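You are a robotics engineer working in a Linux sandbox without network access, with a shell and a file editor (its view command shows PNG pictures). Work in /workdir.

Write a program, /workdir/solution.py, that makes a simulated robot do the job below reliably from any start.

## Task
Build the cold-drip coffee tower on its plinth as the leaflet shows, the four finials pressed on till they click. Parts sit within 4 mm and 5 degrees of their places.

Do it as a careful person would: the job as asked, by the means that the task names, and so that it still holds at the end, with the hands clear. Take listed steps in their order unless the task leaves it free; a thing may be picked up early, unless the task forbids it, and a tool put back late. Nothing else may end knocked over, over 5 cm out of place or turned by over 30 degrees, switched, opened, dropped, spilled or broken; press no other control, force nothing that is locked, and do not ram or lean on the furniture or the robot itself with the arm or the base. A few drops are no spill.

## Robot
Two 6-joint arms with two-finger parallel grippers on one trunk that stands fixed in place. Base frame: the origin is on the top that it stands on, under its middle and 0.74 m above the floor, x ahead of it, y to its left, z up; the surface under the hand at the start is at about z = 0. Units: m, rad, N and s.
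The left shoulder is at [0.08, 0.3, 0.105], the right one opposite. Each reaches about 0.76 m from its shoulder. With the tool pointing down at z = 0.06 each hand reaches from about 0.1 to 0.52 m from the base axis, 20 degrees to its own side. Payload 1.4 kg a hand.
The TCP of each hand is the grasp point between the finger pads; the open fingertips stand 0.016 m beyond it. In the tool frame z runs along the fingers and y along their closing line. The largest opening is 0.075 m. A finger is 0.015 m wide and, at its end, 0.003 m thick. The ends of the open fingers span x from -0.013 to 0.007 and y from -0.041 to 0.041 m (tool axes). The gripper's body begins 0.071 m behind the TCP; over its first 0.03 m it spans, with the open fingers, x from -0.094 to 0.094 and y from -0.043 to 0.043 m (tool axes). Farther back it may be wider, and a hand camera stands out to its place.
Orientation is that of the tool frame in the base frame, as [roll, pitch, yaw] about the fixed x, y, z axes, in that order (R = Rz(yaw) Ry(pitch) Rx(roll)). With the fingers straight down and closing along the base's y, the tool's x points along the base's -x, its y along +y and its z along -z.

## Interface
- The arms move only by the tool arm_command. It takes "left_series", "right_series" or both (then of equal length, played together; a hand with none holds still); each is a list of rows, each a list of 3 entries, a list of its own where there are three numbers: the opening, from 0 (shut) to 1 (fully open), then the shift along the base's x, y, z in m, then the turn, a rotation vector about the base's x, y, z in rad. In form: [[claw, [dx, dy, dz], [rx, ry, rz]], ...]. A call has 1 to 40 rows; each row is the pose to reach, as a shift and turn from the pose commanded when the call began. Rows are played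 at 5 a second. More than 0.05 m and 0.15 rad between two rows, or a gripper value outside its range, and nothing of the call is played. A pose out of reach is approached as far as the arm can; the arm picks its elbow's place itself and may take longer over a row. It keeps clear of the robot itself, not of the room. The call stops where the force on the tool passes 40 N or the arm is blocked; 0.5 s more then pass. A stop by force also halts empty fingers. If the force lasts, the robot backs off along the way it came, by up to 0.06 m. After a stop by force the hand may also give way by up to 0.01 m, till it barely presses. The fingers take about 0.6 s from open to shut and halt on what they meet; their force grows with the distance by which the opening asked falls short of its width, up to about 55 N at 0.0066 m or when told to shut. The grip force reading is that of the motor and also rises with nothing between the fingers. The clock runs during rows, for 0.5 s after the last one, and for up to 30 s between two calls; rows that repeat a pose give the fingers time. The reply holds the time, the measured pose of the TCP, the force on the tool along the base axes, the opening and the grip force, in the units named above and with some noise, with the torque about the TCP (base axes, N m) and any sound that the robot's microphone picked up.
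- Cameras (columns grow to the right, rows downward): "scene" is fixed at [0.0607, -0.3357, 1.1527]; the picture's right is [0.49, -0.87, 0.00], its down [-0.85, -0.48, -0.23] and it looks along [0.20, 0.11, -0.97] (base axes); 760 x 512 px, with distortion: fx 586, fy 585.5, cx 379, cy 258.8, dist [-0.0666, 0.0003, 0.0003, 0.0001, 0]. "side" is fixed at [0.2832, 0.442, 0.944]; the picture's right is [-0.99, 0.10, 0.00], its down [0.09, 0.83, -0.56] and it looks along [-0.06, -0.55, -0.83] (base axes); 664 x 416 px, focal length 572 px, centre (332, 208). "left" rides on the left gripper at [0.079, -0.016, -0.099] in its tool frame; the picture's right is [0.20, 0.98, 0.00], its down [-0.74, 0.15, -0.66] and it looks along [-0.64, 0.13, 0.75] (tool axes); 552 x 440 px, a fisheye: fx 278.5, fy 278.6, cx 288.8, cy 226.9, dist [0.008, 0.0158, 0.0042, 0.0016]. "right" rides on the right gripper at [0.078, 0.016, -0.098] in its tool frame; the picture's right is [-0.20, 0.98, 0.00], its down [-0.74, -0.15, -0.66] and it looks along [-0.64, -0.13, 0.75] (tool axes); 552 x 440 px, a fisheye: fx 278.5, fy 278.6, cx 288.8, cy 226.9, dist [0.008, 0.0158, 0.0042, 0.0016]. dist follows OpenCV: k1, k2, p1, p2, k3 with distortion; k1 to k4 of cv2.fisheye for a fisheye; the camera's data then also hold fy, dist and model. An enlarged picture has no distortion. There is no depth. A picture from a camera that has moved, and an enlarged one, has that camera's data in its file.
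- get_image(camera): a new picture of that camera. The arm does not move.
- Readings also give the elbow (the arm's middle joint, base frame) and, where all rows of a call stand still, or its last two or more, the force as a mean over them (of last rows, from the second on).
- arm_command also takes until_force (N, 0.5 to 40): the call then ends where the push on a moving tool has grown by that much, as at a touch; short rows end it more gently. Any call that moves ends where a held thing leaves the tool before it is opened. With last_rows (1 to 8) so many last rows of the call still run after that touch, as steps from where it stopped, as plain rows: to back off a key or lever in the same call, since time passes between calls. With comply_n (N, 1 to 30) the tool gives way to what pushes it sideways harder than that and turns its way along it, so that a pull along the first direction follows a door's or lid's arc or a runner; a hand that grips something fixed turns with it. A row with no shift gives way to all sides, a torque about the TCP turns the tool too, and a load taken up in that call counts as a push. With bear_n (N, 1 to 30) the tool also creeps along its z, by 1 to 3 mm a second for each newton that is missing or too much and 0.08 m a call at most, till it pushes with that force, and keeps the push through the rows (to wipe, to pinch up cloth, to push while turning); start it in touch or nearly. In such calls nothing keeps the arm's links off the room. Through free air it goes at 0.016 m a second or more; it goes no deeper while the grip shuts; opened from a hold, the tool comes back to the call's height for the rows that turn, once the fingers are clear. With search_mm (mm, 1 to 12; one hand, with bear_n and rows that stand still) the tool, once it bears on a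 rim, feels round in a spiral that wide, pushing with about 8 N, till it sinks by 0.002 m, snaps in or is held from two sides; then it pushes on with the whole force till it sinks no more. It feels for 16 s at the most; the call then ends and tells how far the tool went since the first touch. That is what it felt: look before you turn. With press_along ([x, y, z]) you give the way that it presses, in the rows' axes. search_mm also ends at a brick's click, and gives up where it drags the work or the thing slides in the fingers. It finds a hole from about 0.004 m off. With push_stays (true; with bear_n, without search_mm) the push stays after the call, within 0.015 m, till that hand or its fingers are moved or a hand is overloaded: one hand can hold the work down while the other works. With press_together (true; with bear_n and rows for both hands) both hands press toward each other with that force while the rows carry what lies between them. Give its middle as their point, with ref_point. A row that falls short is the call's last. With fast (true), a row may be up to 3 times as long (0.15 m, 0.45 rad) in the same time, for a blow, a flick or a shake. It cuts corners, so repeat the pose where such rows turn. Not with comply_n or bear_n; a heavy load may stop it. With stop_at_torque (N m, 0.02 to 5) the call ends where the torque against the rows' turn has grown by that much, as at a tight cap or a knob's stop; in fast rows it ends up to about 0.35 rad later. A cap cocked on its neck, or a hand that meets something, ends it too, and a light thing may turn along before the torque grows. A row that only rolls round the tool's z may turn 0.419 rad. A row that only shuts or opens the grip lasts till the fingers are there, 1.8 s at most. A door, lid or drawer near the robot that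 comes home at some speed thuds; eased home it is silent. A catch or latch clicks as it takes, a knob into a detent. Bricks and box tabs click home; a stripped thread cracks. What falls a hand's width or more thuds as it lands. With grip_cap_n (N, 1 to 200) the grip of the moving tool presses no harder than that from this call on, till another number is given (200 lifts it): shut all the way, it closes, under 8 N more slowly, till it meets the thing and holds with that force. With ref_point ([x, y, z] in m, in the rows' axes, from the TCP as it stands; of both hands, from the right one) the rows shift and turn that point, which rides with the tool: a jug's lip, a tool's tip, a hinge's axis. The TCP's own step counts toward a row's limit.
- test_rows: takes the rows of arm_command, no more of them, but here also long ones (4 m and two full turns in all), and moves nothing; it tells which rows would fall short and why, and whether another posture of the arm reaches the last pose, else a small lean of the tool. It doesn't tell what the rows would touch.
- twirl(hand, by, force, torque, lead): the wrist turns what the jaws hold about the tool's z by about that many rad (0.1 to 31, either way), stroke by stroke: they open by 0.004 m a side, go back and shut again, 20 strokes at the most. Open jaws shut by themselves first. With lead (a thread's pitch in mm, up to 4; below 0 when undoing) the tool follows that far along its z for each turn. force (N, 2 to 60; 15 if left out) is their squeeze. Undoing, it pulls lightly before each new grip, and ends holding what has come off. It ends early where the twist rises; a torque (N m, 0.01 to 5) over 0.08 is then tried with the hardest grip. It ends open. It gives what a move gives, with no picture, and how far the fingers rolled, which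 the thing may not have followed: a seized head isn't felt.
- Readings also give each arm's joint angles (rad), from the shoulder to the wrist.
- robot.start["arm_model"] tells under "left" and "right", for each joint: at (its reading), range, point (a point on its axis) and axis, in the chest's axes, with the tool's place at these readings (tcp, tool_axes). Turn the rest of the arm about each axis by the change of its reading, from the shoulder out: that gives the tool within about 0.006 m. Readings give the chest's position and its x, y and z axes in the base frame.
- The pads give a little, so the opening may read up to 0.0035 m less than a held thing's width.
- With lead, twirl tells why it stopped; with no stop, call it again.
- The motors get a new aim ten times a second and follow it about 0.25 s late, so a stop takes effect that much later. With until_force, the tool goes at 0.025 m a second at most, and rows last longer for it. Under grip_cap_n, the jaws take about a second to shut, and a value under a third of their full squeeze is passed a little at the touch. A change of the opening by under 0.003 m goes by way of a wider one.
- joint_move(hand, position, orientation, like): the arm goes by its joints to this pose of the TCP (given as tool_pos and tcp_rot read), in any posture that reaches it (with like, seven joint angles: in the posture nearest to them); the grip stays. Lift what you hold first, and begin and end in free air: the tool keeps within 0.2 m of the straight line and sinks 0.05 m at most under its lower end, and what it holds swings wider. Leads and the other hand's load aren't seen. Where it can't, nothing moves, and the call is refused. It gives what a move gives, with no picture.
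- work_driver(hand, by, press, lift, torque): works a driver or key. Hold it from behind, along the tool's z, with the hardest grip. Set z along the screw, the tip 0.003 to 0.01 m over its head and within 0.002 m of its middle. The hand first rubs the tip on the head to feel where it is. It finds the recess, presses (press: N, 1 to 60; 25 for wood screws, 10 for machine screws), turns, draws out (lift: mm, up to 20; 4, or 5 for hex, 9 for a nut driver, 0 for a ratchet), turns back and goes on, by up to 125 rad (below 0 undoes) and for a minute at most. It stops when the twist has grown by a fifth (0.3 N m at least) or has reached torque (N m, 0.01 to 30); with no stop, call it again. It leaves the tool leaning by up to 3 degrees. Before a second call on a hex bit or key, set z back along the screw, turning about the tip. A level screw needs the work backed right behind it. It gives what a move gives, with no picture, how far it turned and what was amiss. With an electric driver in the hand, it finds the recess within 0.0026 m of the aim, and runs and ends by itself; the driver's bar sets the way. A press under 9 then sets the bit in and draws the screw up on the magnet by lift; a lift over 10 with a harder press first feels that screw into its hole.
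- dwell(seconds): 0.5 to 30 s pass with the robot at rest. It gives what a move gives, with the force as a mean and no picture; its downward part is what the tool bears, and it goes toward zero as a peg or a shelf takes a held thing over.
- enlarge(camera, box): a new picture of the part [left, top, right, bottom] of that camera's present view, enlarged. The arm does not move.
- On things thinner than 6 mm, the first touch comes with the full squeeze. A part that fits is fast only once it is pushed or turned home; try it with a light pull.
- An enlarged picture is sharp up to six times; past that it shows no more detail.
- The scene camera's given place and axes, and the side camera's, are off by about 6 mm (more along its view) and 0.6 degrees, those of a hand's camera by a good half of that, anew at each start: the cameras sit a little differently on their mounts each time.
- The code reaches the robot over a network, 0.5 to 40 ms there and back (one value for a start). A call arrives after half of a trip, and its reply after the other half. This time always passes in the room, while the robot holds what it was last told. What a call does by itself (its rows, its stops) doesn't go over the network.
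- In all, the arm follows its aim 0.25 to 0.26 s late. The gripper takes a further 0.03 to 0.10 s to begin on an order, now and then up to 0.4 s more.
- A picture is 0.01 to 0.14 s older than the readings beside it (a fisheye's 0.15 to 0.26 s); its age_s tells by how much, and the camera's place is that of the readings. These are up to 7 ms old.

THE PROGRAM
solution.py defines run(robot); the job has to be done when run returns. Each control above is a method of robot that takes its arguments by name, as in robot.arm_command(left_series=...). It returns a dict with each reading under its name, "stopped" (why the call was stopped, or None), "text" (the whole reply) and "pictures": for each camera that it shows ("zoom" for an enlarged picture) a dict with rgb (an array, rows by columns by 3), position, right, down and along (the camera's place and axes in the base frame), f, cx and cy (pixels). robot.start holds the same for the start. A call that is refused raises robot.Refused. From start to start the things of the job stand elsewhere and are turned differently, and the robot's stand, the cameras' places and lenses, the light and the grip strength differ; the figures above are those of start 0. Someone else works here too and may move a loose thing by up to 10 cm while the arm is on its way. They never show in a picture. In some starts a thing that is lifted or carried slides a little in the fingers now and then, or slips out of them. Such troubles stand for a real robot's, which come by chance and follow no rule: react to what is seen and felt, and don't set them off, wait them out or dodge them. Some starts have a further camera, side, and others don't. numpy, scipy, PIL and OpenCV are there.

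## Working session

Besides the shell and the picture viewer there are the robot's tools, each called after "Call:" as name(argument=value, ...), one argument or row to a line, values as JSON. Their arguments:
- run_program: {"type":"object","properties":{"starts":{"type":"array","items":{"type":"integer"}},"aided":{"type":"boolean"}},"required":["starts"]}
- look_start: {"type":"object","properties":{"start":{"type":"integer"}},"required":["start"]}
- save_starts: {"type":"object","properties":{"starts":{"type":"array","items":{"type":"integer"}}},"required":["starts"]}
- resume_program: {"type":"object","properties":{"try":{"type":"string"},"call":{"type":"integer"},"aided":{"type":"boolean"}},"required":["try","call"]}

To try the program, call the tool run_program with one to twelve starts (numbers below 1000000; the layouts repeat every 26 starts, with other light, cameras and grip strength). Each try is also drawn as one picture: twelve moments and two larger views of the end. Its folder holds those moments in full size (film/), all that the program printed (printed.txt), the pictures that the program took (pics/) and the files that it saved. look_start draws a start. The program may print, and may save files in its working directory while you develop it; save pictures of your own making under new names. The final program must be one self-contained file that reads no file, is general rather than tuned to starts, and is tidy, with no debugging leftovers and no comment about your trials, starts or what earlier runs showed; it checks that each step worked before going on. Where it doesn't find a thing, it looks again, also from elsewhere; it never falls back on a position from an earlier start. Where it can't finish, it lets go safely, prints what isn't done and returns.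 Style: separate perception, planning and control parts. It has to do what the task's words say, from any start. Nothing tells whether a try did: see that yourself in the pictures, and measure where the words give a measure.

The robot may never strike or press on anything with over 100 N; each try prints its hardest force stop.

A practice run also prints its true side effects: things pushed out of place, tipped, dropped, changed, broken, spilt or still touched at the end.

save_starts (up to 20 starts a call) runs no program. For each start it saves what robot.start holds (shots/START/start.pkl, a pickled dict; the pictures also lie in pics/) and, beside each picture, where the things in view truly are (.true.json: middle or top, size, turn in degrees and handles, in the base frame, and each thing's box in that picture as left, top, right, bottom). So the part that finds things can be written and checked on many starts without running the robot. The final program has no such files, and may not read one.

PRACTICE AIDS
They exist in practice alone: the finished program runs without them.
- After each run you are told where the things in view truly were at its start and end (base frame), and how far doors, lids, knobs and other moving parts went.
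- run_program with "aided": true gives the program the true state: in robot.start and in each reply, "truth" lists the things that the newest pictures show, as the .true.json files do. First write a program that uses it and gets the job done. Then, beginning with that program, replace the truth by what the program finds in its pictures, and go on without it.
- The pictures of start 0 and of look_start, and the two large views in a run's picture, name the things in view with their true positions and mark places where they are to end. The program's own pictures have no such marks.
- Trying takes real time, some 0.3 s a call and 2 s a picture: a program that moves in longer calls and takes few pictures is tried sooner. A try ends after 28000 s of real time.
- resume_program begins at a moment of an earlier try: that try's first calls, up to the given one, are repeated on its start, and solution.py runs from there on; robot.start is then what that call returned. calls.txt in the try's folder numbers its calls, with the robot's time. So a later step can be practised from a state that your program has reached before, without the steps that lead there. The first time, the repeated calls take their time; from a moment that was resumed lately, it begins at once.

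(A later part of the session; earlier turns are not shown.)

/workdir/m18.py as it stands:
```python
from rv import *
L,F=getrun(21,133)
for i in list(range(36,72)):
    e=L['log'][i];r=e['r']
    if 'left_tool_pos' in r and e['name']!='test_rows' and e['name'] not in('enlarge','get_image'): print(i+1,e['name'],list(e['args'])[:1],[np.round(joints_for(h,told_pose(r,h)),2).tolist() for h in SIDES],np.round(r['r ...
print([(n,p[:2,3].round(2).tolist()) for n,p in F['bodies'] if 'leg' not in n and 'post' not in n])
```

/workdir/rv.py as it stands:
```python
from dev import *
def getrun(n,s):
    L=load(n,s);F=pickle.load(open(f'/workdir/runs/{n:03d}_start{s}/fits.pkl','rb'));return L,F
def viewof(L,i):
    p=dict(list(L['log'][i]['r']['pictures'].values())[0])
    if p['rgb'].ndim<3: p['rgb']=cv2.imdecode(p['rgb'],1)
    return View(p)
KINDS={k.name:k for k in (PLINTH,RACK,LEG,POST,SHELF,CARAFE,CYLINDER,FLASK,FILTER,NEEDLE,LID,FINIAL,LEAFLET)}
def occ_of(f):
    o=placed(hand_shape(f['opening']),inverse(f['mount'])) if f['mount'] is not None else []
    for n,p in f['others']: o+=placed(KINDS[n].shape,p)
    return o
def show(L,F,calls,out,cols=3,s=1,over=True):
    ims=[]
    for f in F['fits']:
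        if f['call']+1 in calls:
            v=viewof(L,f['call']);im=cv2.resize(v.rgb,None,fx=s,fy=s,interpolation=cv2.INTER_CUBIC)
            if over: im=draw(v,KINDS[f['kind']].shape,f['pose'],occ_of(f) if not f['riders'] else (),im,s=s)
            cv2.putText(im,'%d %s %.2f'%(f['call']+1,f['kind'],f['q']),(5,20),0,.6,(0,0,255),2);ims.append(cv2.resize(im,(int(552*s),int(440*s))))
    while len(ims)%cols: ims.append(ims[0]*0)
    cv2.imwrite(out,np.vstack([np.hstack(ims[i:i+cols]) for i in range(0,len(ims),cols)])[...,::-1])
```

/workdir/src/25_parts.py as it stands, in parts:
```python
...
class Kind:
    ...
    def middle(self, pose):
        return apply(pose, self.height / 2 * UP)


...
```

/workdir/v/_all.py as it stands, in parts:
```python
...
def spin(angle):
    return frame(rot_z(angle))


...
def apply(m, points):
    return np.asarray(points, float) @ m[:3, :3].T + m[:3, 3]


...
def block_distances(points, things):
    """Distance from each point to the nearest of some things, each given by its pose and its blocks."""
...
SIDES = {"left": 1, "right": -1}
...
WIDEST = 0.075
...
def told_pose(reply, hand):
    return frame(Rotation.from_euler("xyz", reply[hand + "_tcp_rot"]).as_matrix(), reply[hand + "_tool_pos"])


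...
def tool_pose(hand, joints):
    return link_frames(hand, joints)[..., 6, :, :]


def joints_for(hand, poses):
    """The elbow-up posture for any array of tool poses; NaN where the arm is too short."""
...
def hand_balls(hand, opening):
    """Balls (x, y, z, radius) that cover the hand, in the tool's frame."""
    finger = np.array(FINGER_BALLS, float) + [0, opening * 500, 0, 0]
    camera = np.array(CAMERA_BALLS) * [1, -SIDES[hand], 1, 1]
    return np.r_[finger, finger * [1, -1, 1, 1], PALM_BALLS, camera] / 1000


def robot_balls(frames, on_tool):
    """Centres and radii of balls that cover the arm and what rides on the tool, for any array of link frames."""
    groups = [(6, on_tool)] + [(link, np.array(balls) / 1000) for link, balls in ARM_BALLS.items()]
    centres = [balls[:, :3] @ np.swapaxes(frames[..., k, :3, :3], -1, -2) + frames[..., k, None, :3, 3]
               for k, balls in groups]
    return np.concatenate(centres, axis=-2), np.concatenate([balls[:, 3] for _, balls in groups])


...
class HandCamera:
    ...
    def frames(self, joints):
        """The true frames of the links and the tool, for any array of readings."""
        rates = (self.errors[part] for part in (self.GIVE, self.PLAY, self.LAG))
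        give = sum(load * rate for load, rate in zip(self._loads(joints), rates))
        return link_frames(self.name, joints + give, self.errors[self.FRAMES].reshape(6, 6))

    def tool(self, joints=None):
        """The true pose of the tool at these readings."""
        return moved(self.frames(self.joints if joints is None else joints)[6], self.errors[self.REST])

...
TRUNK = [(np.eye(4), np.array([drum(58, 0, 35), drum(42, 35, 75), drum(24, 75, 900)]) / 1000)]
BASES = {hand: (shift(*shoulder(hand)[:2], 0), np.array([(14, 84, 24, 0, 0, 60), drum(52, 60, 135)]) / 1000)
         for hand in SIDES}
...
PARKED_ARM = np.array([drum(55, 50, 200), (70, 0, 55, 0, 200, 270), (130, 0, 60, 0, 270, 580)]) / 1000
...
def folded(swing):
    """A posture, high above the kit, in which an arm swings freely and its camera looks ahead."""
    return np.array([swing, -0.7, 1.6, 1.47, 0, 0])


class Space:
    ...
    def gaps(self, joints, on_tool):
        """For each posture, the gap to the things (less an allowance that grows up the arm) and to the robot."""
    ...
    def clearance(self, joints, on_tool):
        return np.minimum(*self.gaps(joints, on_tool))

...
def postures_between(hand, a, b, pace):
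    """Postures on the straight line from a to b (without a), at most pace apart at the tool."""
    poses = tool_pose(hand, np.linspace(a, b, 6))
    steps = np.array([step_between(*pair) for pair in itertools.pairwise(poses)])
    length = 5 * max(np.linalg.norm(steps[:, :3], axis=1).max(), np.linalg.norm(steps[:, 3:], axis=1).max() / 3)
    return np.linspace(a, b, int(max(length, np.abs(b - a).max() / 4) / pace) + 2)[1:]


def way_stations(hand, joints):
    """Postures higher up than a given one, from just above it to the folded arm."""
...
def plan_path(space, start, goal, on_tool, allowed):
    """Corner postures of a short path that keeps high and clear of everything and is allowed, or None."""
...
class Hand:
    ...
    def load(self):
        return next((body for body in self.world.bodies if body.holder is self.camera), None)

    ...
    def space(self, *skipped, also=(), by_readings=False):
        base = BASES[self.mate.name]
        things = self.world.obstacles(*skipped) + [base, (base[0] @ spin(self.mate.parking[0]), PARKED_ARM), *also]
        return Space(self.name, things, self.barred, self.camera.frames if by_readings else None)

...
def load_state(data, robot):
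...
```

```bash
cd /workdir && cat rec.py | head -90; cat e7.py; cat m17.py | head -30
```

```text
import pickle as _pickle, time as _time, io as _io, base64 as _b64, zlib as _zlib
np.set_printoptions(precision=4, suppress=True, linewidth=200)


class Recorder:
    def __init__(self, robot):
        self._r, self.start, self.Refused, self.log, self.tag, self.truth, self.drop = robot, robot.start, robot.Refused, [], None, None, None

    def __getattr__(self, name):
        def call(**k):
            if len(self.log) > _CAP[0]:
                _CAP[0] += 60
                raise RuntimeError('CAP')
            key = next((x for x in k if x.endswith('_series')), None)
            drop = self.drop and name == 'arm_command' and len(k[key]) >= 8 and k[key][0][0] == 0 and np.linalg.norm(k[key][-1][1]) > .06
            if drop:
                n, w = self.drop
                n, self.drop = min(n, len(k[key]) - 3), None
                k[key] = k[key][:n] + [[min((w + .01) / .075, 1), *row[1:]] for row in k[key][n:n + 3]]
            r = getattr(self._r, name)(**k)
            if drop:
                r['stopped'] = 'injected drop'
            self.truth = r.get('truth') or self.truth
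            keep = {**r, 'pictures': {n: {**p, 'rgb': cv2.imencode('.jpg', p['rgb'], [1, 95])[1]} for n, p in r.get('pictures', {}).items()}}
            self.log.append(dict(name=name, tag=self.tag, args=k, r=keep))
            return r
        return call

    def save(self):
        _pickle.dump(dict(start=self.start, log=self.log), open('log.pkl', 'wb'))


_REC, _NOTES, _FITS, _BASE = [], [], [], [0]
_KINDS = [PLINTH, RACK, LEG, POST, SHELF, CARAFE, CYLINDER, FLASK, FILTER, NEEDLE, LID, FINIAL, LEAFLET]


def note(*a):
    _NOTES.append('%d ' % (len(_REC[0].log) if _REC else 0) + ' '.join(str(x) for x in a))


def note_fit(self, camera, view, body, fit, prior):
    if not _REC:
        return
    C = camera.locate(view)[0]
    _FITS.append(dict(call=len(_REC[0].log) - 1, cam=camera.name, kind=body.kind.name, pose=fit.pose, prior=prior, q=fit.quality, n=len(fit.points), held=bool(body.holder),
                      C=C, riders=0, mount=getattr(camera, 'mount', None), opening=getattr(camera, 'opening', 0), seated=body.seated,
                      others=[(b.kind.name, self.sighting(camera, b, view)[0]) for b in self.bodies if b is not body]))
    d = step_between(prior, fit.pose)
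    note('    see', camera.name[:2], body.kind.name + '*' * bool(body.holder), '%.2f' % fit.quality, len(fit.points), (C[:3, :3] @ d[:3] * 1000).round(1), (C[:3, :3] @ d[3:] * 1000).round())


def note_truth(text, hand, step):
    T, w = _REC[0].truth, hand.world
    if not T:
        return
    def err(b):
        m = apply(w.placing(b)[0], b.kind.height / 2 * UP)
        c = min((np.array(t['centre']) for t in T if abs(t['size'][2] - b.kind.height) < .0015), key=lambda c: np.linalg.norm(c - m), default=m * np.nan)
        return m - c
    base = np.mean([err(s.body) for s in step.supports], axis=0)
    note(text, 'belief-truth held', (err(hand.load) * 1000).round(1), 'support', (base * 1000).round(1))


class _P(_pickle.Pickler):
    def persistent_id(self, o):
        if isinstance(o, Recorder):
            return 'robot'
        if isinstance(o, Kind):
            return _KINDS.index(o)
        if isinstance(o, View):
            return ('view', {k: v for k, v in o.__dict__.items() if k in ('size', 'focal', 'centre', 'model', 'dist', 'told_pose')})
        if isinstance(o, (Builder, World, Finder, Hand, Arm, Step, Body, Belief, HandCamera, FixedCamera, Grasp)):
            if id(o) not in self.seen:
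                self.seen[id(o)] = (len(self.seen), o)
            return ('obj', type(o).__name__, self.seen[id(o)][0])


def note_state(b):
    for h in b.hands.values():
        h.arm.reply = {k: v for k, v in h.arm.reply.items() if k not in ('pictures', 'truth')}
    f = _io.BytesIO()
    p = _P(f)
    p.seen, k = {}, 0
    p.dump(b)
    while k < len(p.seen):
        p.dump(list(p.seen.values())[k][1].__dict__)
        k += 1
    open('state_%02d_%d.bin' % (sum(s.body is not None for s in b.steps), _BASE[0] + len(_REC[0].log)), 'wb').write(_zlib.compress(f.getvalue()))


def run(robot):
    import traceback
    robot = Recorder(robot)
    _REC.append(robot)
    b = None
    try:
        if _STATE:
            b = load_state(_b64.b64decode(_STATE[1]), robot)
            _BASE[0] = _STATE[0]
            for old, new in zip(b.steps, leaflet_steps()):
                old.at, old.depth, old.rise, old.play = new.at, new.depth, new.rise, new.play
        else:
            b = Builder(robot)
            b.begin()
        b.build()
    except Exception:
        note(traceback.format_exc())
    try:
        b.finish()
        if not b.steps[-1].body:
            for c in b.world.fixed:
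                b.world.picture(c)
    except Exception:
        note(traceback.format_exc())
    finally:
        robot.save()
        _pickle.dump(dict(fits=_FITS, bodies=[(x.kind.name, x.pose) for x in b.world.bodies], errors={h: c.errors for h, c in b.world.hands.items()}), open('fits.pkl', 'wb'))
        open('notes.txt', 'w').write('\n'.join(_NOTES) + '\n')
        print(sum(s.body is not None for s in b.steps), __import__('resource').getrusage(0).ru_maxrss // 1024, [n[:50] for n in _NOTES if 'MISHAP' in n or 'Trace' in n or 'LOST' in n][:6])
from rv import *
import sys
class R: pass
for f in sys.argv[1:]:
    b=load_state(open(f,'rb').read(),R());w=b.world
    for k in range(3):
        t=time.time();body,tr=b.choose(b.steps[13]);print(body.pose[:2,3],tr.source.space.hand,round(tr.score,2),tr.source.grasp.width,tr.direct,tr.target.pose[:2,3],round(time.time()-t),'s')
        body.pose=tr.target.pose
        if tr.direct: break
    old=b.plinth;w.forget(old);w.bodies.append(Body(w.belief,PLINTH,shift(.03,0,0)@old.pose@spin(3.0),on_table(.01,.01)));b.adopt_plinth();print([s.body.pose[:3,3].round(3).tolist() for s in b.steps[:3]])
```

```bash
cd /workdir && python m18.py 2>&1 | cut -c1-200 | head -30; cat src/40_belief.py | sed -n 60,156p
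```

```text
39 arm_command ['right_series'] [[0.38, -0.7, 1.6, 1.47, -0.0, -0.01], [1.2, 0.18, 1.61, 1.01, 0.01, 0.03]] [0.191 0.034 0.128]
43 arm_command ['right_series'] [[0.38, -0.7, 1.6, 1.47, -0.0, -0.01], [0.49, 0.06, 1.79, 1.19, -0.84, -1.42]] [ 0.283 -0.072  0.144]
47 arm_command ['right_series'] [[0.38, -0.7, 1.6, 1.47, -0.0, -0.01], [0.65, -0.46, 2.24, 0.76, -0.64, -0.72]] [ 0.217 -0.086  0.145]
51 arm_command ['right_series'] [[0.38, -0.7, 1.6, 1.47, -0.0, -0.01], [1.22, -0.73, 2.41, 0.62, 0.03, 0.02]] [ 0.148 -0.072  0.145]
55 arm_command ['right_series'] [[0.38, -0.7, 1.6, 1.47, -0.0, -0.01], [1.38, 0.5, 1.16, 1.41, 0.34, 1.36]] [0.153 0.092 0.129]
60 arm_command ['left_series'] [[0.39, -0.7, 1.6, 1.47, 0.0, -0.0], [1.38, 0.5, 1.17, 1.41, 0.34, 1.36]] [0.153 0.092 0.129]
61 arm_command ['right_series'] [[0.39, -0.7, 1.6, 1.47, 0.0, -0.0], [1.38, 0.5, 1.16, 1.41, 0.34, 1.36]] [0.153 0.092 0.129]
65 arm_command ['left_series'] [[0.38, -0.7, 1.6, 1.47, -0.01, -0.0], [1.38, 0.5, 1.17, 1.41, 0.34, 1.36]] [0.153 0.092 0.129]
66 joint_move ['hand'] [[0.38, -0.7, 1.6, 1.47, -0.01, -0.01], [1.38, 0.5, 1.17, 1.41, 0.34, 1.36]] [0.153 0.092 0.129]
68 arm_command ['left_series'] [[1.69, -0.35, 1.35, 1.45, 0.01, 0.01], [1.38, 0.5, 1.17, 1.41, 0.34, 1.36]] [0.153 0.092 0.129]
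71 arm_command ['left_series'] [[1.7, -0.35, 1.35, 1.45, 0.01, 0.01], [1.38, 0.5, 1.17, 1.41, 0.34, 1.36]] [0.153 0.092 0.129]
72 arm_command ['right_series'] [[1.7, -0.35, 1.35, 1.45, 0.01, 0.01], [1.38, 0.5, 1.17, 1.41, 0.34, 1.36]] [0.153 0.092 0.129]
[('plinth', [0.21, 0.09]), ('leaflet', [0.48, 0.1]), ('rack', [0.25, 0.34]), ('valve needle', [0.23, 0.24]), ('shelf', [0.4, 0.39]), ('water flask', [0.12, -0.05]), ('coffee cylinder', [0.38, -0.01]),

    def drift(self, slide):
        """Covariance of a shift by about this much, as a loose thing may have had where it rests."""
        if lies(self.pose):
            return variances([slide, slide, slide / 3, 4 * slide, 4 * slide, 10 * slide])
        return on_table(slide, 8 * slide * (not self.kind.round))


class FixedCamera:
    def __init__(self, belief, name, view):
        self.name, self.lens, self.pose = name, view, view.told_pose
        belief.enrol(self, variances([0.007] * 3, [0.01] * 3))

    def nudge(self, step):
        self.pose = moved(self.pose, step)

    def locate(self, view=None):
        return self.pose, np.eye(6)


class HandCamera:
    """The camera on a hand, with the arm's errors that set its true place apart from the one that is read.

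    The errors are: each link's frame, each joint's give under gravity, its play to the side of the load and
    to the side of its last motion, the camera's mount, and a rest that fades as the arm moves.
    """
    FRAMES, GIVE, PLAY, LAG, MOUNT, REST = (slice(a, b) for a, b in itertools.pairwise((0, 36, 42, 48, 54, 60, 66)))
    REST_SPREAD = variances([0.0008] * 3, [0.004] * 3)

    def __init__(self, belief, hand, view, told_tool):
        self.belief, self.name, self.lens = belief, hand, view
        self.told_mount = inverse(told_tool) @ view.told_pose
        self.joints, self.way, self.opening = joints_for(hand, told_tool), np.zeros(6), WIDEST
        self.errors = np.zeros(66)
        frames = np.c_[np.full((6, 3), 0.0015), 0.006 + 0.035 * np.abs(AXES)]
        frames[0] = 0.006, 0.006, 0.004, 0.013, 0.013, 0.04
        belief.enrol(self, block_diag(variances(frames.ravel(), [0, 0.003, 0.003, 0.015, 0.015, 0.015], [0.005] * 6,
                                                [0.0025] + [0.001] * 5, [0.003] * 3, [0.007] * 3), self.REST_SPREAD))

    def nudge(self, step):
        self.errors += step

    def track(self, joints, opening):
        """Takes in a new reading."""
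        change = joints - self.joints
        self.way = np.clip(self.way + change / 0.003, -1, 1)
        self.joints, self.opening = joints, opening
        self.loosen(np.linalg.norm(change))

    def loosen(self, travel, scale=1.0):
        kept = np.exp(-travel / 0.8)
        slopes = np.eye(66)[self.REST] * kept
        self.errors[self.REST] *= kept
        self.belief.rebase(self.index[self.REST], [(self, slopes)], (1 - kept ** 2) * scale ** 2 * self.REST_SPREAD)

    @property
    def mount(self):
        return moved(self.told_mount, self.errors[self.MOUNT])

    def _loads(self, joints):
        torques = gravity_torques(link_frames(self.name, joints))
        return torques, np.tanh(torques / 0.05), self.way

    def frames(self, joints):
        """The true frames of the links and the tool, for any array of readings."""
        rates = (self.errors[part] for part in (self.GIVE, self.PLAY, self.LAG))
        give = sum(load * rate for load, rate in zip(self._loads(joints), rates))
        return link_frames(self.name, joints + give, self.errors[self.FRAMES].reshape(6, 6))

    def tool(self, joints=None):
        """The true pose of the tool at these readings."""
        return moved(self.frames(self.joints if joints is None else joints)[6], self.errors[self.REST])

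    def shape(self):
        """The hand and the arm in the base frame, as they hide things from other cameras."""
        body = hand_balls(self.name, self.opening)[2 * len(FINGER_BALLS):]
        arm = Balls(*robot_balls(self.frames(self.joints), body + [0, 0, 0, 0.004]))
        return placed(hand_shape(self.opening), self.tool()) + shape_of(arm)

    def readings_for(self, pose):
        """The joint readings at which the tool truly has this pose."""
        aim = joints = joints_for(self.name, pose)
        for _ in range(4):
            if np.all(np.isfinite(joints)):
                joints = joints + aim - joints_for(self.name, self.tool(joints))
        return joints

    def locate(self, view=None):
        """The camera's pose, at the view's readings if one is given, and how it moves with the errors."""
        joints = self.joints if view is None else joints_for(self.name, view.told_pose @ inverse(self.told_mount))
        frames, tool = self.frames(joints), self.tool(joints)
        pose = tool @ self.mount
        parents = [np.eye(3)] + list(frames[:5, :3, :3])
        columns = [carried(pose[:3, 3] - frames[j, :3, 3]) @ block_diag(parents[j], parents[j]) for j in range(6)]
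        columns += [joint_slopes(frames, pose[:3, 3]) * load for load in self._loads(joints)]
        columns += [block_diag(tool[:3, :3], tool[:3, :3]), carried(pose[:3, 3] - tool[:3, 3])]
        return pose, np.concatenate(columns, axis=1)
```

```bash
cd /workdir && cat > m19.py <<'E'
from rv import *
class R: pass
L,F=getrun(21,133)
b=load_state(open('runs/021_start133/state_01_32.bin','rb').read(),R());w=b.world
h=b.hands['right'];J=joints_for('right',told_pose(L['log'][59]['r'],'right'))
balls=hand_balls('right',WIDEST)
def rep(tag):
    sp=h.space(by_readings=True)
    print(tag,'gaps',[g.round(4) for g in sp.gaps(J[None],balls)],'nominal',[g.round(4) for g in h.space().gaps(J[None],balls)])
    fr=h.camera.frames(J[None]);c,r=robot_balls(fr,balls)
    for nm,th in [('trunk',TRUNK),('matebase',[BASES['left']]),('parked',[(BASES['left'][0]@spin(h.mate.parking[0]),PARKED_ARM)])]+[(x.kind.name,[(x.pose,x.kind.blocks)]) for x in w.bodies]+[('clutter',w.clutter)]:
        d=(block_distances(c,th)-r)[0]
        if d.min()<.06: print('  ',nm,d.min().round(4),d.argmin(),len(balls),c[0,d.argmin()].round(3))
    st=way_stations('right',J);print(len(st),sp.clearance(st,balls).round(3))
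    t=time.time();p=plan_path(sp,J,folded(J[0]),balls,lambda c:True);print(p,time.time()-t)
    t=time.time();p=plan_path(sp,J,h.parking,balls,lambda c:True);print(p,time.time()-t,h.parking)
h.camera.joints=J
rep('before')
h.camera.errors=F['errors']['right'];print(h.camera.tool()[:3,3],tool_pose('right',J)[:3,3])
rep('after')
E
python m19.py 2>&1 | cut -c1-330
```

```text
before gaps [array([0.0563]), array([0.055])] nominal [array([0.0563]), array([0.055])]
   trunk 0.055 79 75 [ 0.113 -0.029  0.385]
   carafe 0.0582 29 75 [0.153 0.053 0.114]
20 [ 0.055  0.055  0.056  0.042 -0.004  0.047  0.058  0.027 -0.015  0.055  0.012  0.04  -0.002 -0.011  0.116  0.067  0.093  0.078  0.087  0.03 ]
None 3.328789472579956
None 3.566903591156006 [ 1.1924 -0.7     1.6     1.47    0.      0.    ]
[0.1552 0.0868 0.123 ] [0.1529 0.0923 0.1291]
after gaps [array([0.0534]), array([0.0537])] nominal [array([0.0563]), array([0.055])]
   trunk 0.0537 79 75 [ 0.113 -0.026  0.382]
   carafe 0.0553 29 75 [0.155 0.047 0.11 ]
20 [ 0.053  0.053  0.054  0.043 -0.003  0.046  0.055  0.029 -0.016  0.053  0.014  0.039  0.001 -0.006  0.117  0.067  0.089  0.075  0.087  0.03 ]
None 3.8404958248138428
None 4.40726113319397 [ 1.1924 -0.7     1.6     1.47    0.      0.    ]
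```

```bash
cd /workdir && cat >> m19.py <<'E'
sp=h.space(by_readings=True)
st=way_stations('right',J)
for k in [0,2,5,6,9,14,15,16,17,18,19]:
    ps=postures_between('right',J,st[k],.012);o,w_=sp.gaps(ps,balls)
    ps2=postures_between('right',st[k],folded(J[0]),.012);o2,w2=sp.gaps(ps2,balls)
    print(k,st[k].round(2),tool_pose('right',st[k])[:3,3].round(2),o.min().round(3),w_.min().round(3),'|',o2.min().round(3),w2.min().round(3))
E
python m19.py 2>&1 | cut -c1-330 | tail -11
```

```text
0 [1.38 0.6  0.89 1.48 0.34 1.36] [0.16 0.13 0.16] 0.053 0.054 | 0.059 -0.024
2 [1.38 0.47 1.09 1.48 0.34 1.36] [0.15 0.09 0.16] 0.061 0.054 | 0.083 -0.028
5 [1.38 0.6  0.75 1.48 0.34 1.36] [0.16 0.15 0.2 ] 0.046 0.053 | 0.054 -0.024
6 [1.38 0.46 0.98 1.48 0.34 1.36] [0.15 0.11 0.19] 0.062 0.054 | 0.085 -0.028
9 [1.38 0.48 0.76 1.48 0.34 1.37] [0.16 0.14 0.25] 0.061 0.053 | 0.071 -0.027
14 [ 1.38 -0.7   1.6   1.47  0.34  1.36] [ 0.11 -0.14  0.32] 0.062 -0.029 | 0.154 0.067
15 [ 1.38 -0.7   1.6   1.47  0.    0.  ] [ 0.09 -0.16  0.3 ] 0.059 -0.026 | 0.154 0.067
16 [ 1.38 -0.45  1.1   1.47  0.34  1.36] [ 0.12 -0.1   0.44] 0.062 -0.031 | 0.154 0.067
17 [ 1.38 -0.45  1.1   1.47  0.    0.  ] [ 0.1  -0.12  0.41] 0.06 -0.024 | 0.154 0.067
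18 [ 1.38 -0.7   1.95  1.47  0.34  1.36] [ 0.11 -0.15  0.21] 0.06 -0.028 | 0.135 0.067
19 [ 1.38 -0.7   1.95  1.47  0.    0.  ] [ 0.08 -0.18  0.2 ] 0.058 -0.026 | 0.138 0.034
```

```bash
cd /workdir && awk '$1>=524 && $1<=575' runs/021_start140/notes.txt | cut -c1-130 | head -90; cat src/30_view.py | sed -n 75,189p
```

```text
524     see le rack 0.92 235 [-0.7 -0.   0.1] [2. 6. 2.]
525     see le brass post 0.92 272 [-0.2 -0.   0.4] [-1. -4. -0.]
527     see le brass post 0.94 271 [-0.  -0.2  0.3] [ 0. -1. -0.]
529     see le brass post 0.92 268 [-0.4  0.1 -0.6] [-0.  3.  0.]
530    settle 1.9 [ 1.9 -0.  -0.9 -2.  -8.4  0.9]
531    settle 2.1 [  1.7  -0.    2.3  -2.7 -15.5   0.9]
532    settle 0.8 [-0.2  0.4  1.2 -1.2 -6.9  1.1]
533   grip brass post 0.0126 52.8
534     see le brass post* 0.91 181 [ 0.3 -0.4  0.6] [ 3.  2. -2.]
536     see le brass post* 0.64 179 [-0.4 -0.1  0.2] [-3.  9.  1.]
540   upset left brass post 0.65 0.72 [  0.1  -1.8  -4.2 145.1  44.4 -12.7]
540     see le brass post* 0.72 176 [-3.9  2.3 -0.3] [ 77. 128.  32.]
541     see le shelf 0.80 292 [-3.6 -3.   1.1] [ 5.  7. 46.]
543   upset left brass post 0.67 0.73 [-0.6  5.5 -1.4 55.9 17.2 -5.1]
543     see le brass post* 0.73 141 [-0.3  0.2  5.7] [29. 50. 12.]
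544     see le shelf 0.76 300 [0.5 1.6 0.1] [ 6. -4. 12.]
545     see le wooden leg 0.85 161 [ 1.7 -0.3 -0.2] [ -8. -39.  -1.]
546     see ri shelf 0.69 275 [-1.7 -0.6  0.1] [ 2. -5. 27.]
546     see ri wooden leg 0.14 126 [ 0.5 -0.5 -0.8] [ 5.  6. -1.]
546     see ri brass post* 0.56 109 [-1.4  1.2  0.7] [-36. -58.  -7.]
546   second view True
547    settle 6.0 [ -2.2   2.7  -9.9   5.9  -8.8 -15. ]
548    settle 8.7 [ -4.9   5.1  -8.7  11.4  -1.3 -12.5]
549    settle 8.1 [ -4.3   4.8  -8.5  21.6  10.  -13.1]
550    settle 8.8 [ -4.6   5.6  -8.3  25.8  15.6 -10.4]
551    settle 8.3 [-4.2  5.2 -8.1 40.9 30.1 -8.8]
552    settle 9.9 [-6.3  5.6 -8.2 31.8 33.5 -5.1]
553    settle 10.9 [-7.   6.4 -8.1 32.2 31.6 -7.4]
554    settle 11.4 [-7.5  6.5 -8.2 30.7 30.6 -9.4]
555    settle 12.3 [ -8.1   7.4  -8.2  30.   28.6 -15.2]
556   entered 10.2 [-20.1  16.5 -10.2  36.5  51.9 -23.9]
558     see le brass post* 0.72 156 [ 0.9 -0.6 -1. ] [-2. -1. -2.]
559     see le shelf 0.32 266 [-1.7 -1.7 -1.2] [-13.  17.  23.]
560     see le wooden leg 0.55 154 [-0.8  0.8  0.5] [ 27. -27.  -0.]
561     see ri shelf 0.23 277 [-1.3 -0.4  0. ] [12. -7. 12.]
561     see ri wooden leg 0.09 133 [-1.9  0.4 -0.8] [-1. -3.  2.]
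561     see ri brass post* 0.65 103 [-3.2  2.8  1.4] [10. 13.  2.]
562     see si shelf 0.23 202 [-2.4 -1.2  0.7] [  5. -15.  -6.]
562     see si wooden leg 0.26 88 [-2.5 -4.5  6.7] [ 2. 27. -2.]
562     see si brass post* 0.30 125 [ 0.2  0.7 -0.7] [1. 1. 0.]
562   second view False
563    settle 8.2 [-7.6  1.3 -4.5  7.1  8.5 -7.1]
564    settle 6.1 [-5.7 -0.2 -3.9 10.1 19.8 -6.2]
565    settle 5.5 [-5.4  0.  -1.1  2.2 12.3 -1.6]
566    settle 5.3 [-5.2  0.1 -1.1  1.3 13.   2.4]
567    settle 5.2 [-5.1 -0.  -1.1  0.2 10.   6.9]
568    settle 4.7 [-4.6  0.  -1.1 -0.3  7.5 11.2]
569    settle 4.1 [-4.   0.4 -0.9 -0.3  4.6 19.9]
570    settle 3.8 [-3.6  1.  -1.   8.1 -1.   1.4]
571    settle 3.6 [-3.5  0.2 -1.   2.3  2.8 -0. ]
572   entered -0.2 [-8.3  1.8  0.2 -3.   8.9 -6.4]
574     see le brass post* 0.73 155 [ 1.4 -0.9 -0.1] [ -8. -12.   1.]
575     see le shelf 0.23 262 [-2.2 -1.8  0.2] [-15.  17.   9.]
        direction = np.rint(np.arctan2(normals[:, 1], normals[:, 0]) / np.pi * self.DIRECTIONS).astype(int)
        index = np.clip(pixels + 1.5, 0, np.float32(self.size + 1)).astype(np.int32)
        return self.responses(spread)[direction % self.DIRECTIONS, index[..., 1], index[..., 0]] / np.float32(255)

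    def nearest_edges(self, pixels, normals, reach):
        """Distance along each normal to the likeliest edge within reach, and how clear that edge is."""
        offsets = np.arange(-np.ceil(reach) - 2, np.ceil(reach) + 2.1, 0.5)
        line = pixels[:, None] + offsets[:, None] * normals[:, None]
        along = normals[:, None, ::-1] * [1, -1]
        profile = sum(self.sample(self.image, line + k * along) for k in (-1.5, 0, 1.5)) / 3
        strength = np.linalg.norm(profile[:, 2:] - profile[:, :-2], axis=2)
        before, peak, after = strength[:, :-2], strength[:, 1:-1], strength[:, 2:]
        offsets = offsets[2:-2]
        is_peak = (peak >= before) & (peak > after)
        clear = np.clip((peak - 1.5 * self.noise) / (4 * self.noise + 0.008), 0, 1) * is_peak
        best = np.argmax(clear * np.sqrt(peak) * np.exp(-2 * (offsets / reach) ** 2), axis=1)
        before, peak, after, clear = (x[np.arange(len(best)), best] for x in (before, peak, after, clear))
        return offsets[best] + 0.25 * (before - after) / np.minimum(before - 2 * peak + after, -1e-9), clear


@dataclass
class Outline:
    """The visible edges of a shape in one view, and how they move with a step of the shape's pose."""
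    points: np.ndarray
    pixels: np.ndarray
    normals: np.ndarray
    motion: np.ndarray


def outline_of(view, shape, pose, occluders=()):
    """Outline of a shape whose pose is given in the camera's frame, as are those of the solids that may hide it."""
    points, tangents = [], []
    for solid, place in placed(shape, pose):
        p, t, facing = solid.outline(inverse(place)[:3, 3])
        points.append(apply(place, p[facing]))
        tangents.append(t[facing] @ place[:3, :3].T)
    points, tangents = np.concatenate(points), np.concatenate(tangents)
    keep = view.inside(view.project(points), 3) & (points[:, 2] > 0.02)
    for solid, place in placed(shape, pose) + list(occluders):
        back = inverse(place)
        keep[keep] = ~solid.hides(apply(back, points[keep]), back[:3, 3])
    points, slopes = points[keep], view.slopes(points[keep])
    normals = unit(np.einsum("nij,nj->ni", slopes, tangents[keep]))[:, ::-1] * [1, -1]
    motion = np.concatenate([slopes, np.cross((points - pose[:3, 3])[:, None], slopes)], axis=2)
    return Outline(points, view.project(points), normals, motion)


@dataclass
class Fit:
    """A fitted pose in the camera's frame, what the picture alone tells of it, and the share of edges found."""
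    pose: np.ndarray
    information: np.ndarray
    pull: np.ndarray
    quality: float
    points: np.ndarray


def search_pose(view, shape, pose, covariance, occluders=()):
    """The pose within the prior whose outline lies best on the picture's edges, by a narrowing random search."""
    random = np.random.default_rng(0)
    values, vectors = np.linalg.eigh(covariance)
    root = vectors * np.sqrt(np.maximum(values, 1e-14))
    best, scatter, count = np.zeros((1, 6)), np.eye(6), 3000
    for _ in range(6):
        line = outline_of(view, shape, moved(pose, root @ best[0]), occluders)
        if len(line.points) < 12:
            break
        some = random.permutation(len(line.points))[:220]
        motion = (line.motion[some] @ root).astype(np.float32)
        blur = np.sqrt(np.mean(np.sum((motion @ scatter) ** 2, axis=2)))
        spread = int(2 ** np.clip(np.round(np.log2(max(blur, 1) / 2.5)), 0, 4))
        trials = np.r_[best, best[random.integers(len(best), size=count)] + random.normal(size=(count, 6)) @ scatter.T]
        pixels = line.pixels[some].astype(np.float32) + np.einsum(
            "nij,kj->kni", motion, (trials - best[0]).astype(np.float32), optimize=True)
        scores = view.support(pixels, line.normals[some], spread).mean(axis=1) - 0.002 * np.sum(trials ** 2, axis=1)
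        best = trials[np.argsort(-scores)[:40]]
        if blur < 2.0:
            break
        stiffness = np.einsum("nij,nik->jk", motion, motion) / len(motion) / (0.45 * blur) ** 2
        scatter, count = np.linalg.cholesky(np.linalg.inv(stiffness + 1.5 * np.eye(6))), 1500
    return moved(pose, root @ best[0])


def sweep_pose(view, shape, poses, shifts, spread):
    """The share of edges under a shape's outline, for each of some poses (rows) with each of some shifts (columns)."""
    middle, scores = np.mean([pose[:3, 3] for pose in poses], axis=0), np.zeros((len(poses), len(shifts)))
    anchors, slopes = np.float32(view.project(middle + shifts)), np.float32(view.slopes(middle + shifts))
    for row, pose in zip(scores, poses):
        line = outline_of(view, shape, pose)
        if len(line.points) >= FEWEST_POINTS:
            some = np.random.default_rng(0).permutation(len(line.points))[:120]
            pixels = anchors[:, None] + np.float32(line.points[some] - middle) @ np.swapaxes(slopes, 1, 2)
            row[:] = view.support(pixels, line.normals[some], spread).mean(axis=1)
    return scores


def fit_pose(view, shape, pose, covariance, occluders=()):
    """Fits the shape to the picture, given a prior pose and the covariance of a step from it."""
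    prior, stiffness = pose, np.linalg.inv(covariance + 1e-12 * np.eye(6))
    view.responses(1)
    pose = search_pose(view, shape, prior, covariance, occluders)
    for reach in (5.0, 4.0, 3.0, 2.0, 2.0):
        line = outline_of(view, shape, pose, occluders)
        if len(line.points) < 12:
            return Fit(prior, np.zeros((6, 6)), np.zeros(6), 0.0, line.points)
        gaps, clear = view.nearest_edges(line.pixels, line.normals, reach)
        rows, off, step = np.einsum("ni,nij->nj", line.normals, line.motion), step_between(prior, pose), np.zeros(6)
        for _ in range(4):
            weights = clear * np.clip(1 - ((gaps - rows @ step) / reach) ** 2, 0, 1) ** 2
            weights = weights * min(1.0, 120 / max(weights.sum(), 1))
            information, pull = rows.T @ (weights[:, None] * rows), rows.T @ (weights * gaps)
            step = np.linalg.solve(information + stiffness, pull - stiffness @ off)
        pose = moved(pose, step)
    found = (np.abs(gaps - rows @ step) < 1.2) * view.support(line.pixels, line.normals, 1).clip(0, 0.4) / 0.4
    return Fit(pose, information, pull - information @ step, float(found.mean()), line.points)
```

```bash
cd /workdir && cat rv.py | head -50; python - <<'E'
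from rv import *
L,F=getrun(21,140)
show(L,F,[533,535,539,540,542,543],'v/p140.png')
E
```

```text
from dev import *
def getrun(n,s):
    L=load(n,s);F=pickle.load(open(f'/workdir/runs/{n:03d}_start{s}/fits.pkl','rb'));return L,F
def viewof(L,i):
    p=dict(list(L['log'][i]['r']['pictures'].values())[0])
    if p['rgb'].ndim<3: p['rgb']=cv2.imdecode(p['rgb'],1)
    return View(p)
KINDS={k.name:k for k in (PLINTH,RACK,LEG,POST,SHELF,CARAFE,CYLINDER,FLASK,FILTER,NEEDLE,LID,FINIAL,LEAFLET)}
def occ_of(f):
    o=placed(hand_shape(f['opening']),inverse(f['mount'])) if f['mount'] is not None else []
    for n,p in f['others']: o+=placed(KINDS[n].shape,p)
    return o
def show(L,F,calls,out,cols=3,s=1,over=True):
    ims=[]
    for f in F['fits']:
        if f['call']+1 in calls:
            v=viewof(L,f['call']);im=cv2.resize(v.rgb,None,fx=s,fy=s,interpolation=cv2.INTER_CUBIC)
            if over: im=draw(v,KINDS[f['kind']].shape,f['pose'],occ_of(f) if not f['riders'] else (),im,s=s)
            cv2.putText(im,'%d %s %.2f'%(f['call']+1,f['kind'],f['q']),(5,20),0,.6,(0,0,255),2);ims.append(cv2.resize(im,(int(552*s),int(440*s))))
    while len(ims)%cols: ims.append(ims[0]*0)
    cv2.imwrite(out,np.vstack([np.hstack(ims[i:i+cols]) for i in range(0,len(ims),cols)])[...,::-1])
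```

```bash
cd /workdir && python - <<'E'
from rv import *
L,F=getrun(21,140)
show(L,F,[534,536,540,541,543,544],'v/p140.png')
for i in range(531,546):
    e=L['log'][i];r=e['r']
    if 'left_force' in r and e['name']=='arm_command': print(i+1,r['left_force'],r['left_grip_width'],r['left_tool_pos'],r.get('heard'))
E
```

```text
532 [-0.6, 0.6, -0.2] 0.0315 [0.4492, 0.2585, 0.0799] None
533 [-0.3, 0.4, 0.7] 0.0126 [0.4492, 0.258, 0.0801] None
535 [-0.1, 0.8, -1.9] 0.0122 [0.4498, 0.2582, 0.1032] None
539 [1.0, 1.4, -2.2] 0.0122 [0.2816, 0.0997, 0.2088] None
542 [1.0, -1.3, 2.1] 0.0122 [0.2736, 0.0984, 0.2019] None
```

View /workdir/v/p140.png

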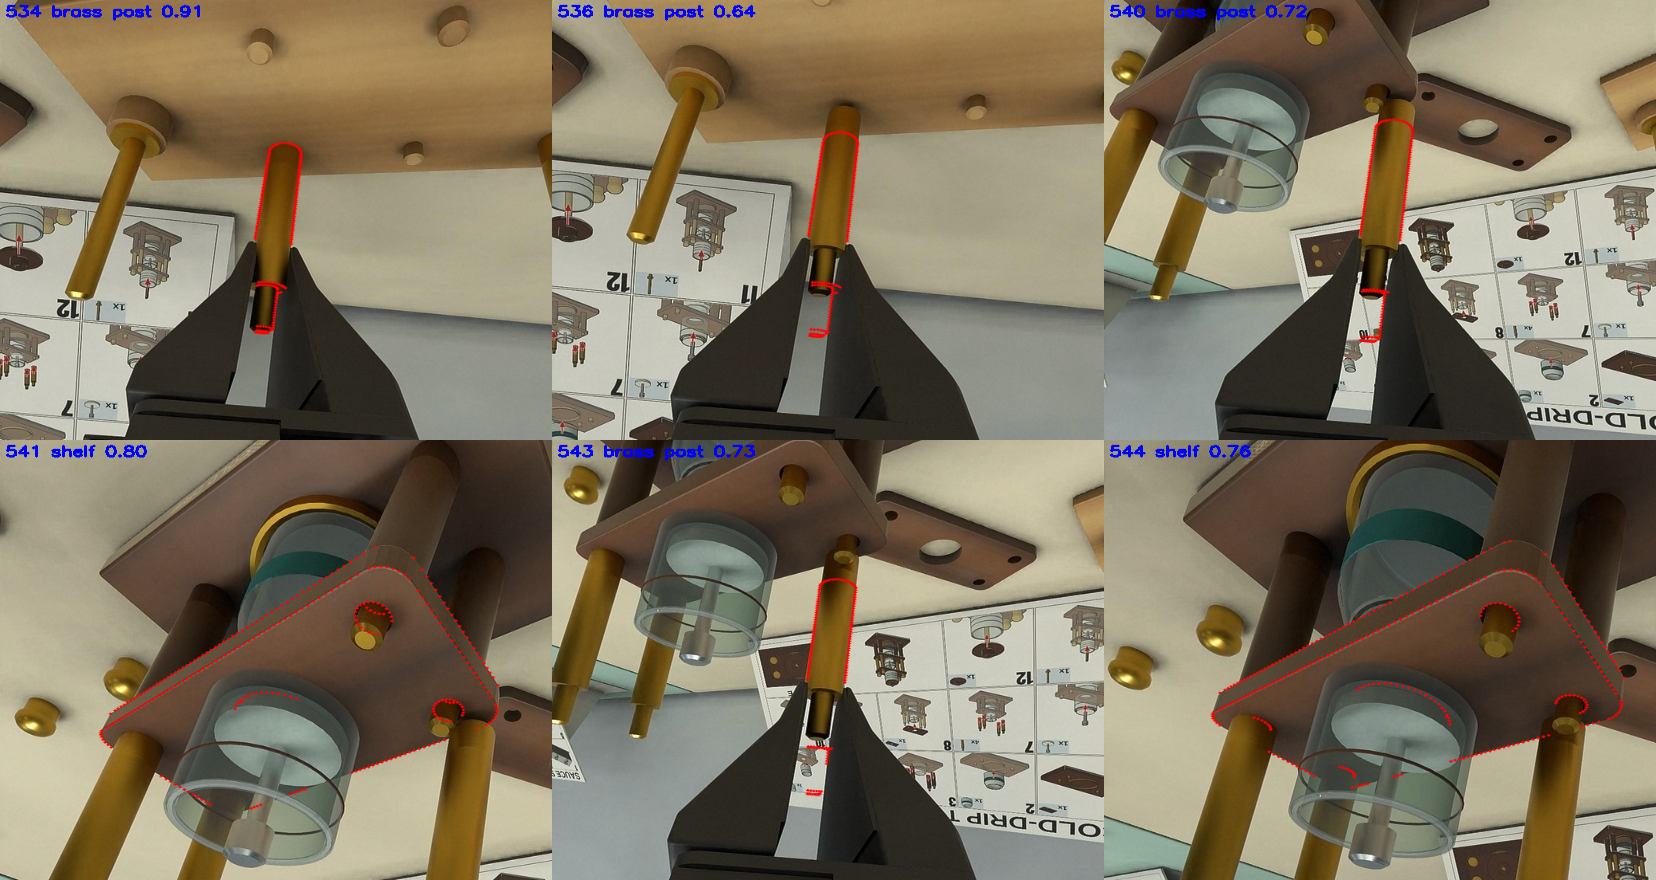

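```bash
cd /workdir
cat > m20.py <<'E'
from rv import *
import glob,re,sys
out=[]
for d in sorted(glob.glob('runs/02[1]_start*')+glob.glob('runs/019_start*')+glob.glob('runs/016_start*')):
    n,s=map(int,re.findall(r'(\d+)_start(\d+)',d)[0])
    try: F=pickle.load(open(d+'/fits.pkl','rb'))
    except Exception: continue
    ref=None;last=None
    for i,f in enumerate(F['fits']):
        if f['cam'] in SIDES and f['held'] and np.linalg.norm(f['prior'][:3,3])<.24 and f['mount'] is not None and np.linalg.norm(apply(f['mount'],KINDS[f['kind']].middle(f['prior'])))<.075:
            key=(f['cam'],f['kind'])
            if ref is None or key!=last or fresh: ref=f['q'];last=key;fresh=False;k=0
            k+=1
            out.append((n,s,i,f['call']+1,f['kind'],k,ref,f['q'],f['n']))
        elif not f['held'] and last and f['kind']==last[1] and f['cam']==last[0] and not f['seated']: fresh=True
pickle.dump(out,open('v/held.pkl','wb'))
for kind in KINDS:
    a=np.array([(o[6],o[7],o[5]) for o in out if o[4]==kind])
    if len(a): print(kind,len(a),'q pct',np.percentile(a[:,1],[1,5,25,50]).round(2),'drop>0.1',np.sum(a[:,0]-a[:,1]>.1),'>0.15',np.sum(a[:,0]-a[:,1]>.15),'>.2',np.sum(a[:,0]-a[:,1]>.2))
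E
python m20.py; grep -h "upset" runs/02[1]_start*/notes.txt runs/019_start*/notes.txt runs/016_start*/notes.txt| wc -l;  grep -H "upset" runs/02[1]_start*/notes.txt | sed 's/runs.021_start//; s/.notes.txt//' | cut -c1-120 | head -50; grep -n "least_fit" src/25_parts.py
```

```text
wooden leg 823 q pct [0.62 0.7  0.8  0.84] drop>0.1 74 >0.15 25 >.2 6
brass post 686 q pct [0.66 0.72 0.83 0.87] drop>0.1 49 >0.15 32 >.2 17
shelf 357 q pct [0.73 0.78 0.85 0.88] drop>0.1 8 >0.15 1 >.2 1
carafe 177 q pct [0.61 0.65 0.73 0.78] drop>0.1 9 >0.15 2 >.2 0
coffee cylinder 175 q pct [0.53 0.58 0.68 0.73] drop>0.1 24 >0.15 6 >.2 1
water flask 138 q pct [0.52 0.61 0.69 0.73] drop>0.1 29 >0.15 3 >.2 0
drip filter 175 q pct [0.47 0.5  0.7  0.78] drop>0.1 77 >0.15 48 >.2 35
valve needle 138 q pct [0.48 0.54 0.68 0.77] drop>0.1 49 >0.15 34 >.2 16
lid 177 q pct [0.65 0.68 0.76 0.8 ] drop>0.1 3 >0.15 0 >.2 0
finial 522 q pct [0.67 0.71 0.78 0.83] drop>0.1 120 >0.15 45 >.2 11
74
130:137   upset left wooden leg 0.50 0.61 [-1.7  5.2  0.4 -5.5  3.   6.2]
131:372   upset left coffee cylinder 0.25 0.69 [  7.8   1.1  -2.8 -12.3   0.3  -2.7]
131:878   upset left water flask 0.34 0.72 [ 6.3  0.1 -2.1 -5.7  1.2 16.4]
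132:615   upset right brass post 0.57 0.83 [-0.6 -8.3  1.2  6.8  0.2  4.8]
132:661   upset right shelf 0.39 0.88 [   0.1   -3.     4.1 -187.5   49.9   58.2]
132:686   upset right shelf 0.27 0.87 [ -0.6   0.7   0.4  -2.3  -4.  -58.8]
132:725   upset right finial 0.73 0.79 [-0.5 -0.2  0.7 21.1 -3.5  6.9]
132:771   upset right finial 0.79 0.86 [ 0.1 -0.2  0.1 31.4 -5.4  5.3]
132:775   upset right finial 0.19 0.74 [  -2.6   -8.4    3.3   -3.5   -5.3 -100.1]
138:264   upset left wooden leg 0.72 0.79 [ 0.1  0.3 -0.8 -7.8  0.3  1. ]
139:617   upset right shelf 0.28 0.82 [   0.3    0.4    2.7 -206.3   31.9   22.9]
139:695   upset right finial 0.70 0.81 [ -0.2  -0.2   0.7  24.8  -4.6 -10.3]
140:243   upset side wooden leg 0.63 0.71 [ 1.5  0.7  5.   0.8  5.2 -2.8]
140:540   upset left brass post 0.65 0.72 [  0.1  -1.8  -4.2 145.1  44.4 -12.7]
140:543   upset left brass post 0.67 0.73 [-0.6  5.5 -1.4 55.9 17.2 -5.1]
140:606   upset left brass post 0.61 0.71 [ 0.4 -3.   0.5 53.2 11.2  0.8]
140:622   upset left brass post 0.59 0.71 [ -0.1   1.6   4.1 -87.6  -5.8  -1. ]
140:699   upset side brass post 0.22 0.77 [  8.    0.3   2.8  20.   87.2 -60.9]
140:819   upset right brass post 0.53 0.64 [ 3.4  1.6 -0.1  2.6 20.6 52.1]
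140:871   upset right brass post 0.75 0.82 [ 0.9  3.5  0.2 -2.5 -2.4 -2.2]
140:1080   upset right finial 0.17 0.75 [   2.9   -4.6   -5.1 -272.2   18.   -47.9]
140:1264   upset right finial 0.72 0.78 [ -0.2   0.3  -0.6 -76.8 -16.   -6.7]
141:112   upset right wooden leg 0.67 0.77 [ -0.4   1.6  10.  -26.6   2.8   0.3]
141:365   upset right coffee cylinder 0.08 0.79 [-55.7   2.7  -5.2  -1.   -2.8  -5.9]
141:635   upset right shelf 0.19 0.81 [ -0.6  -4.7   1.4  32.9 -10.5 -73.4]
141:725   upset right finial 0.70 0.81 [-0.  -0.  -0.5 14.9 -2.3 -1.6]
148:617   upset left shelf 0.20 0.93 [  1.   -6.2   0.3  78.    3.6 -84.4]
148:825   upset right finial 0.34 0.68 [-7.7  3.   0.5  5.8 -5.7 -2.4]
26:        self.least_fit, self.slender = 0.38 if "glass" in self.patch else 0.5, self.height > 5 * self.radius
```

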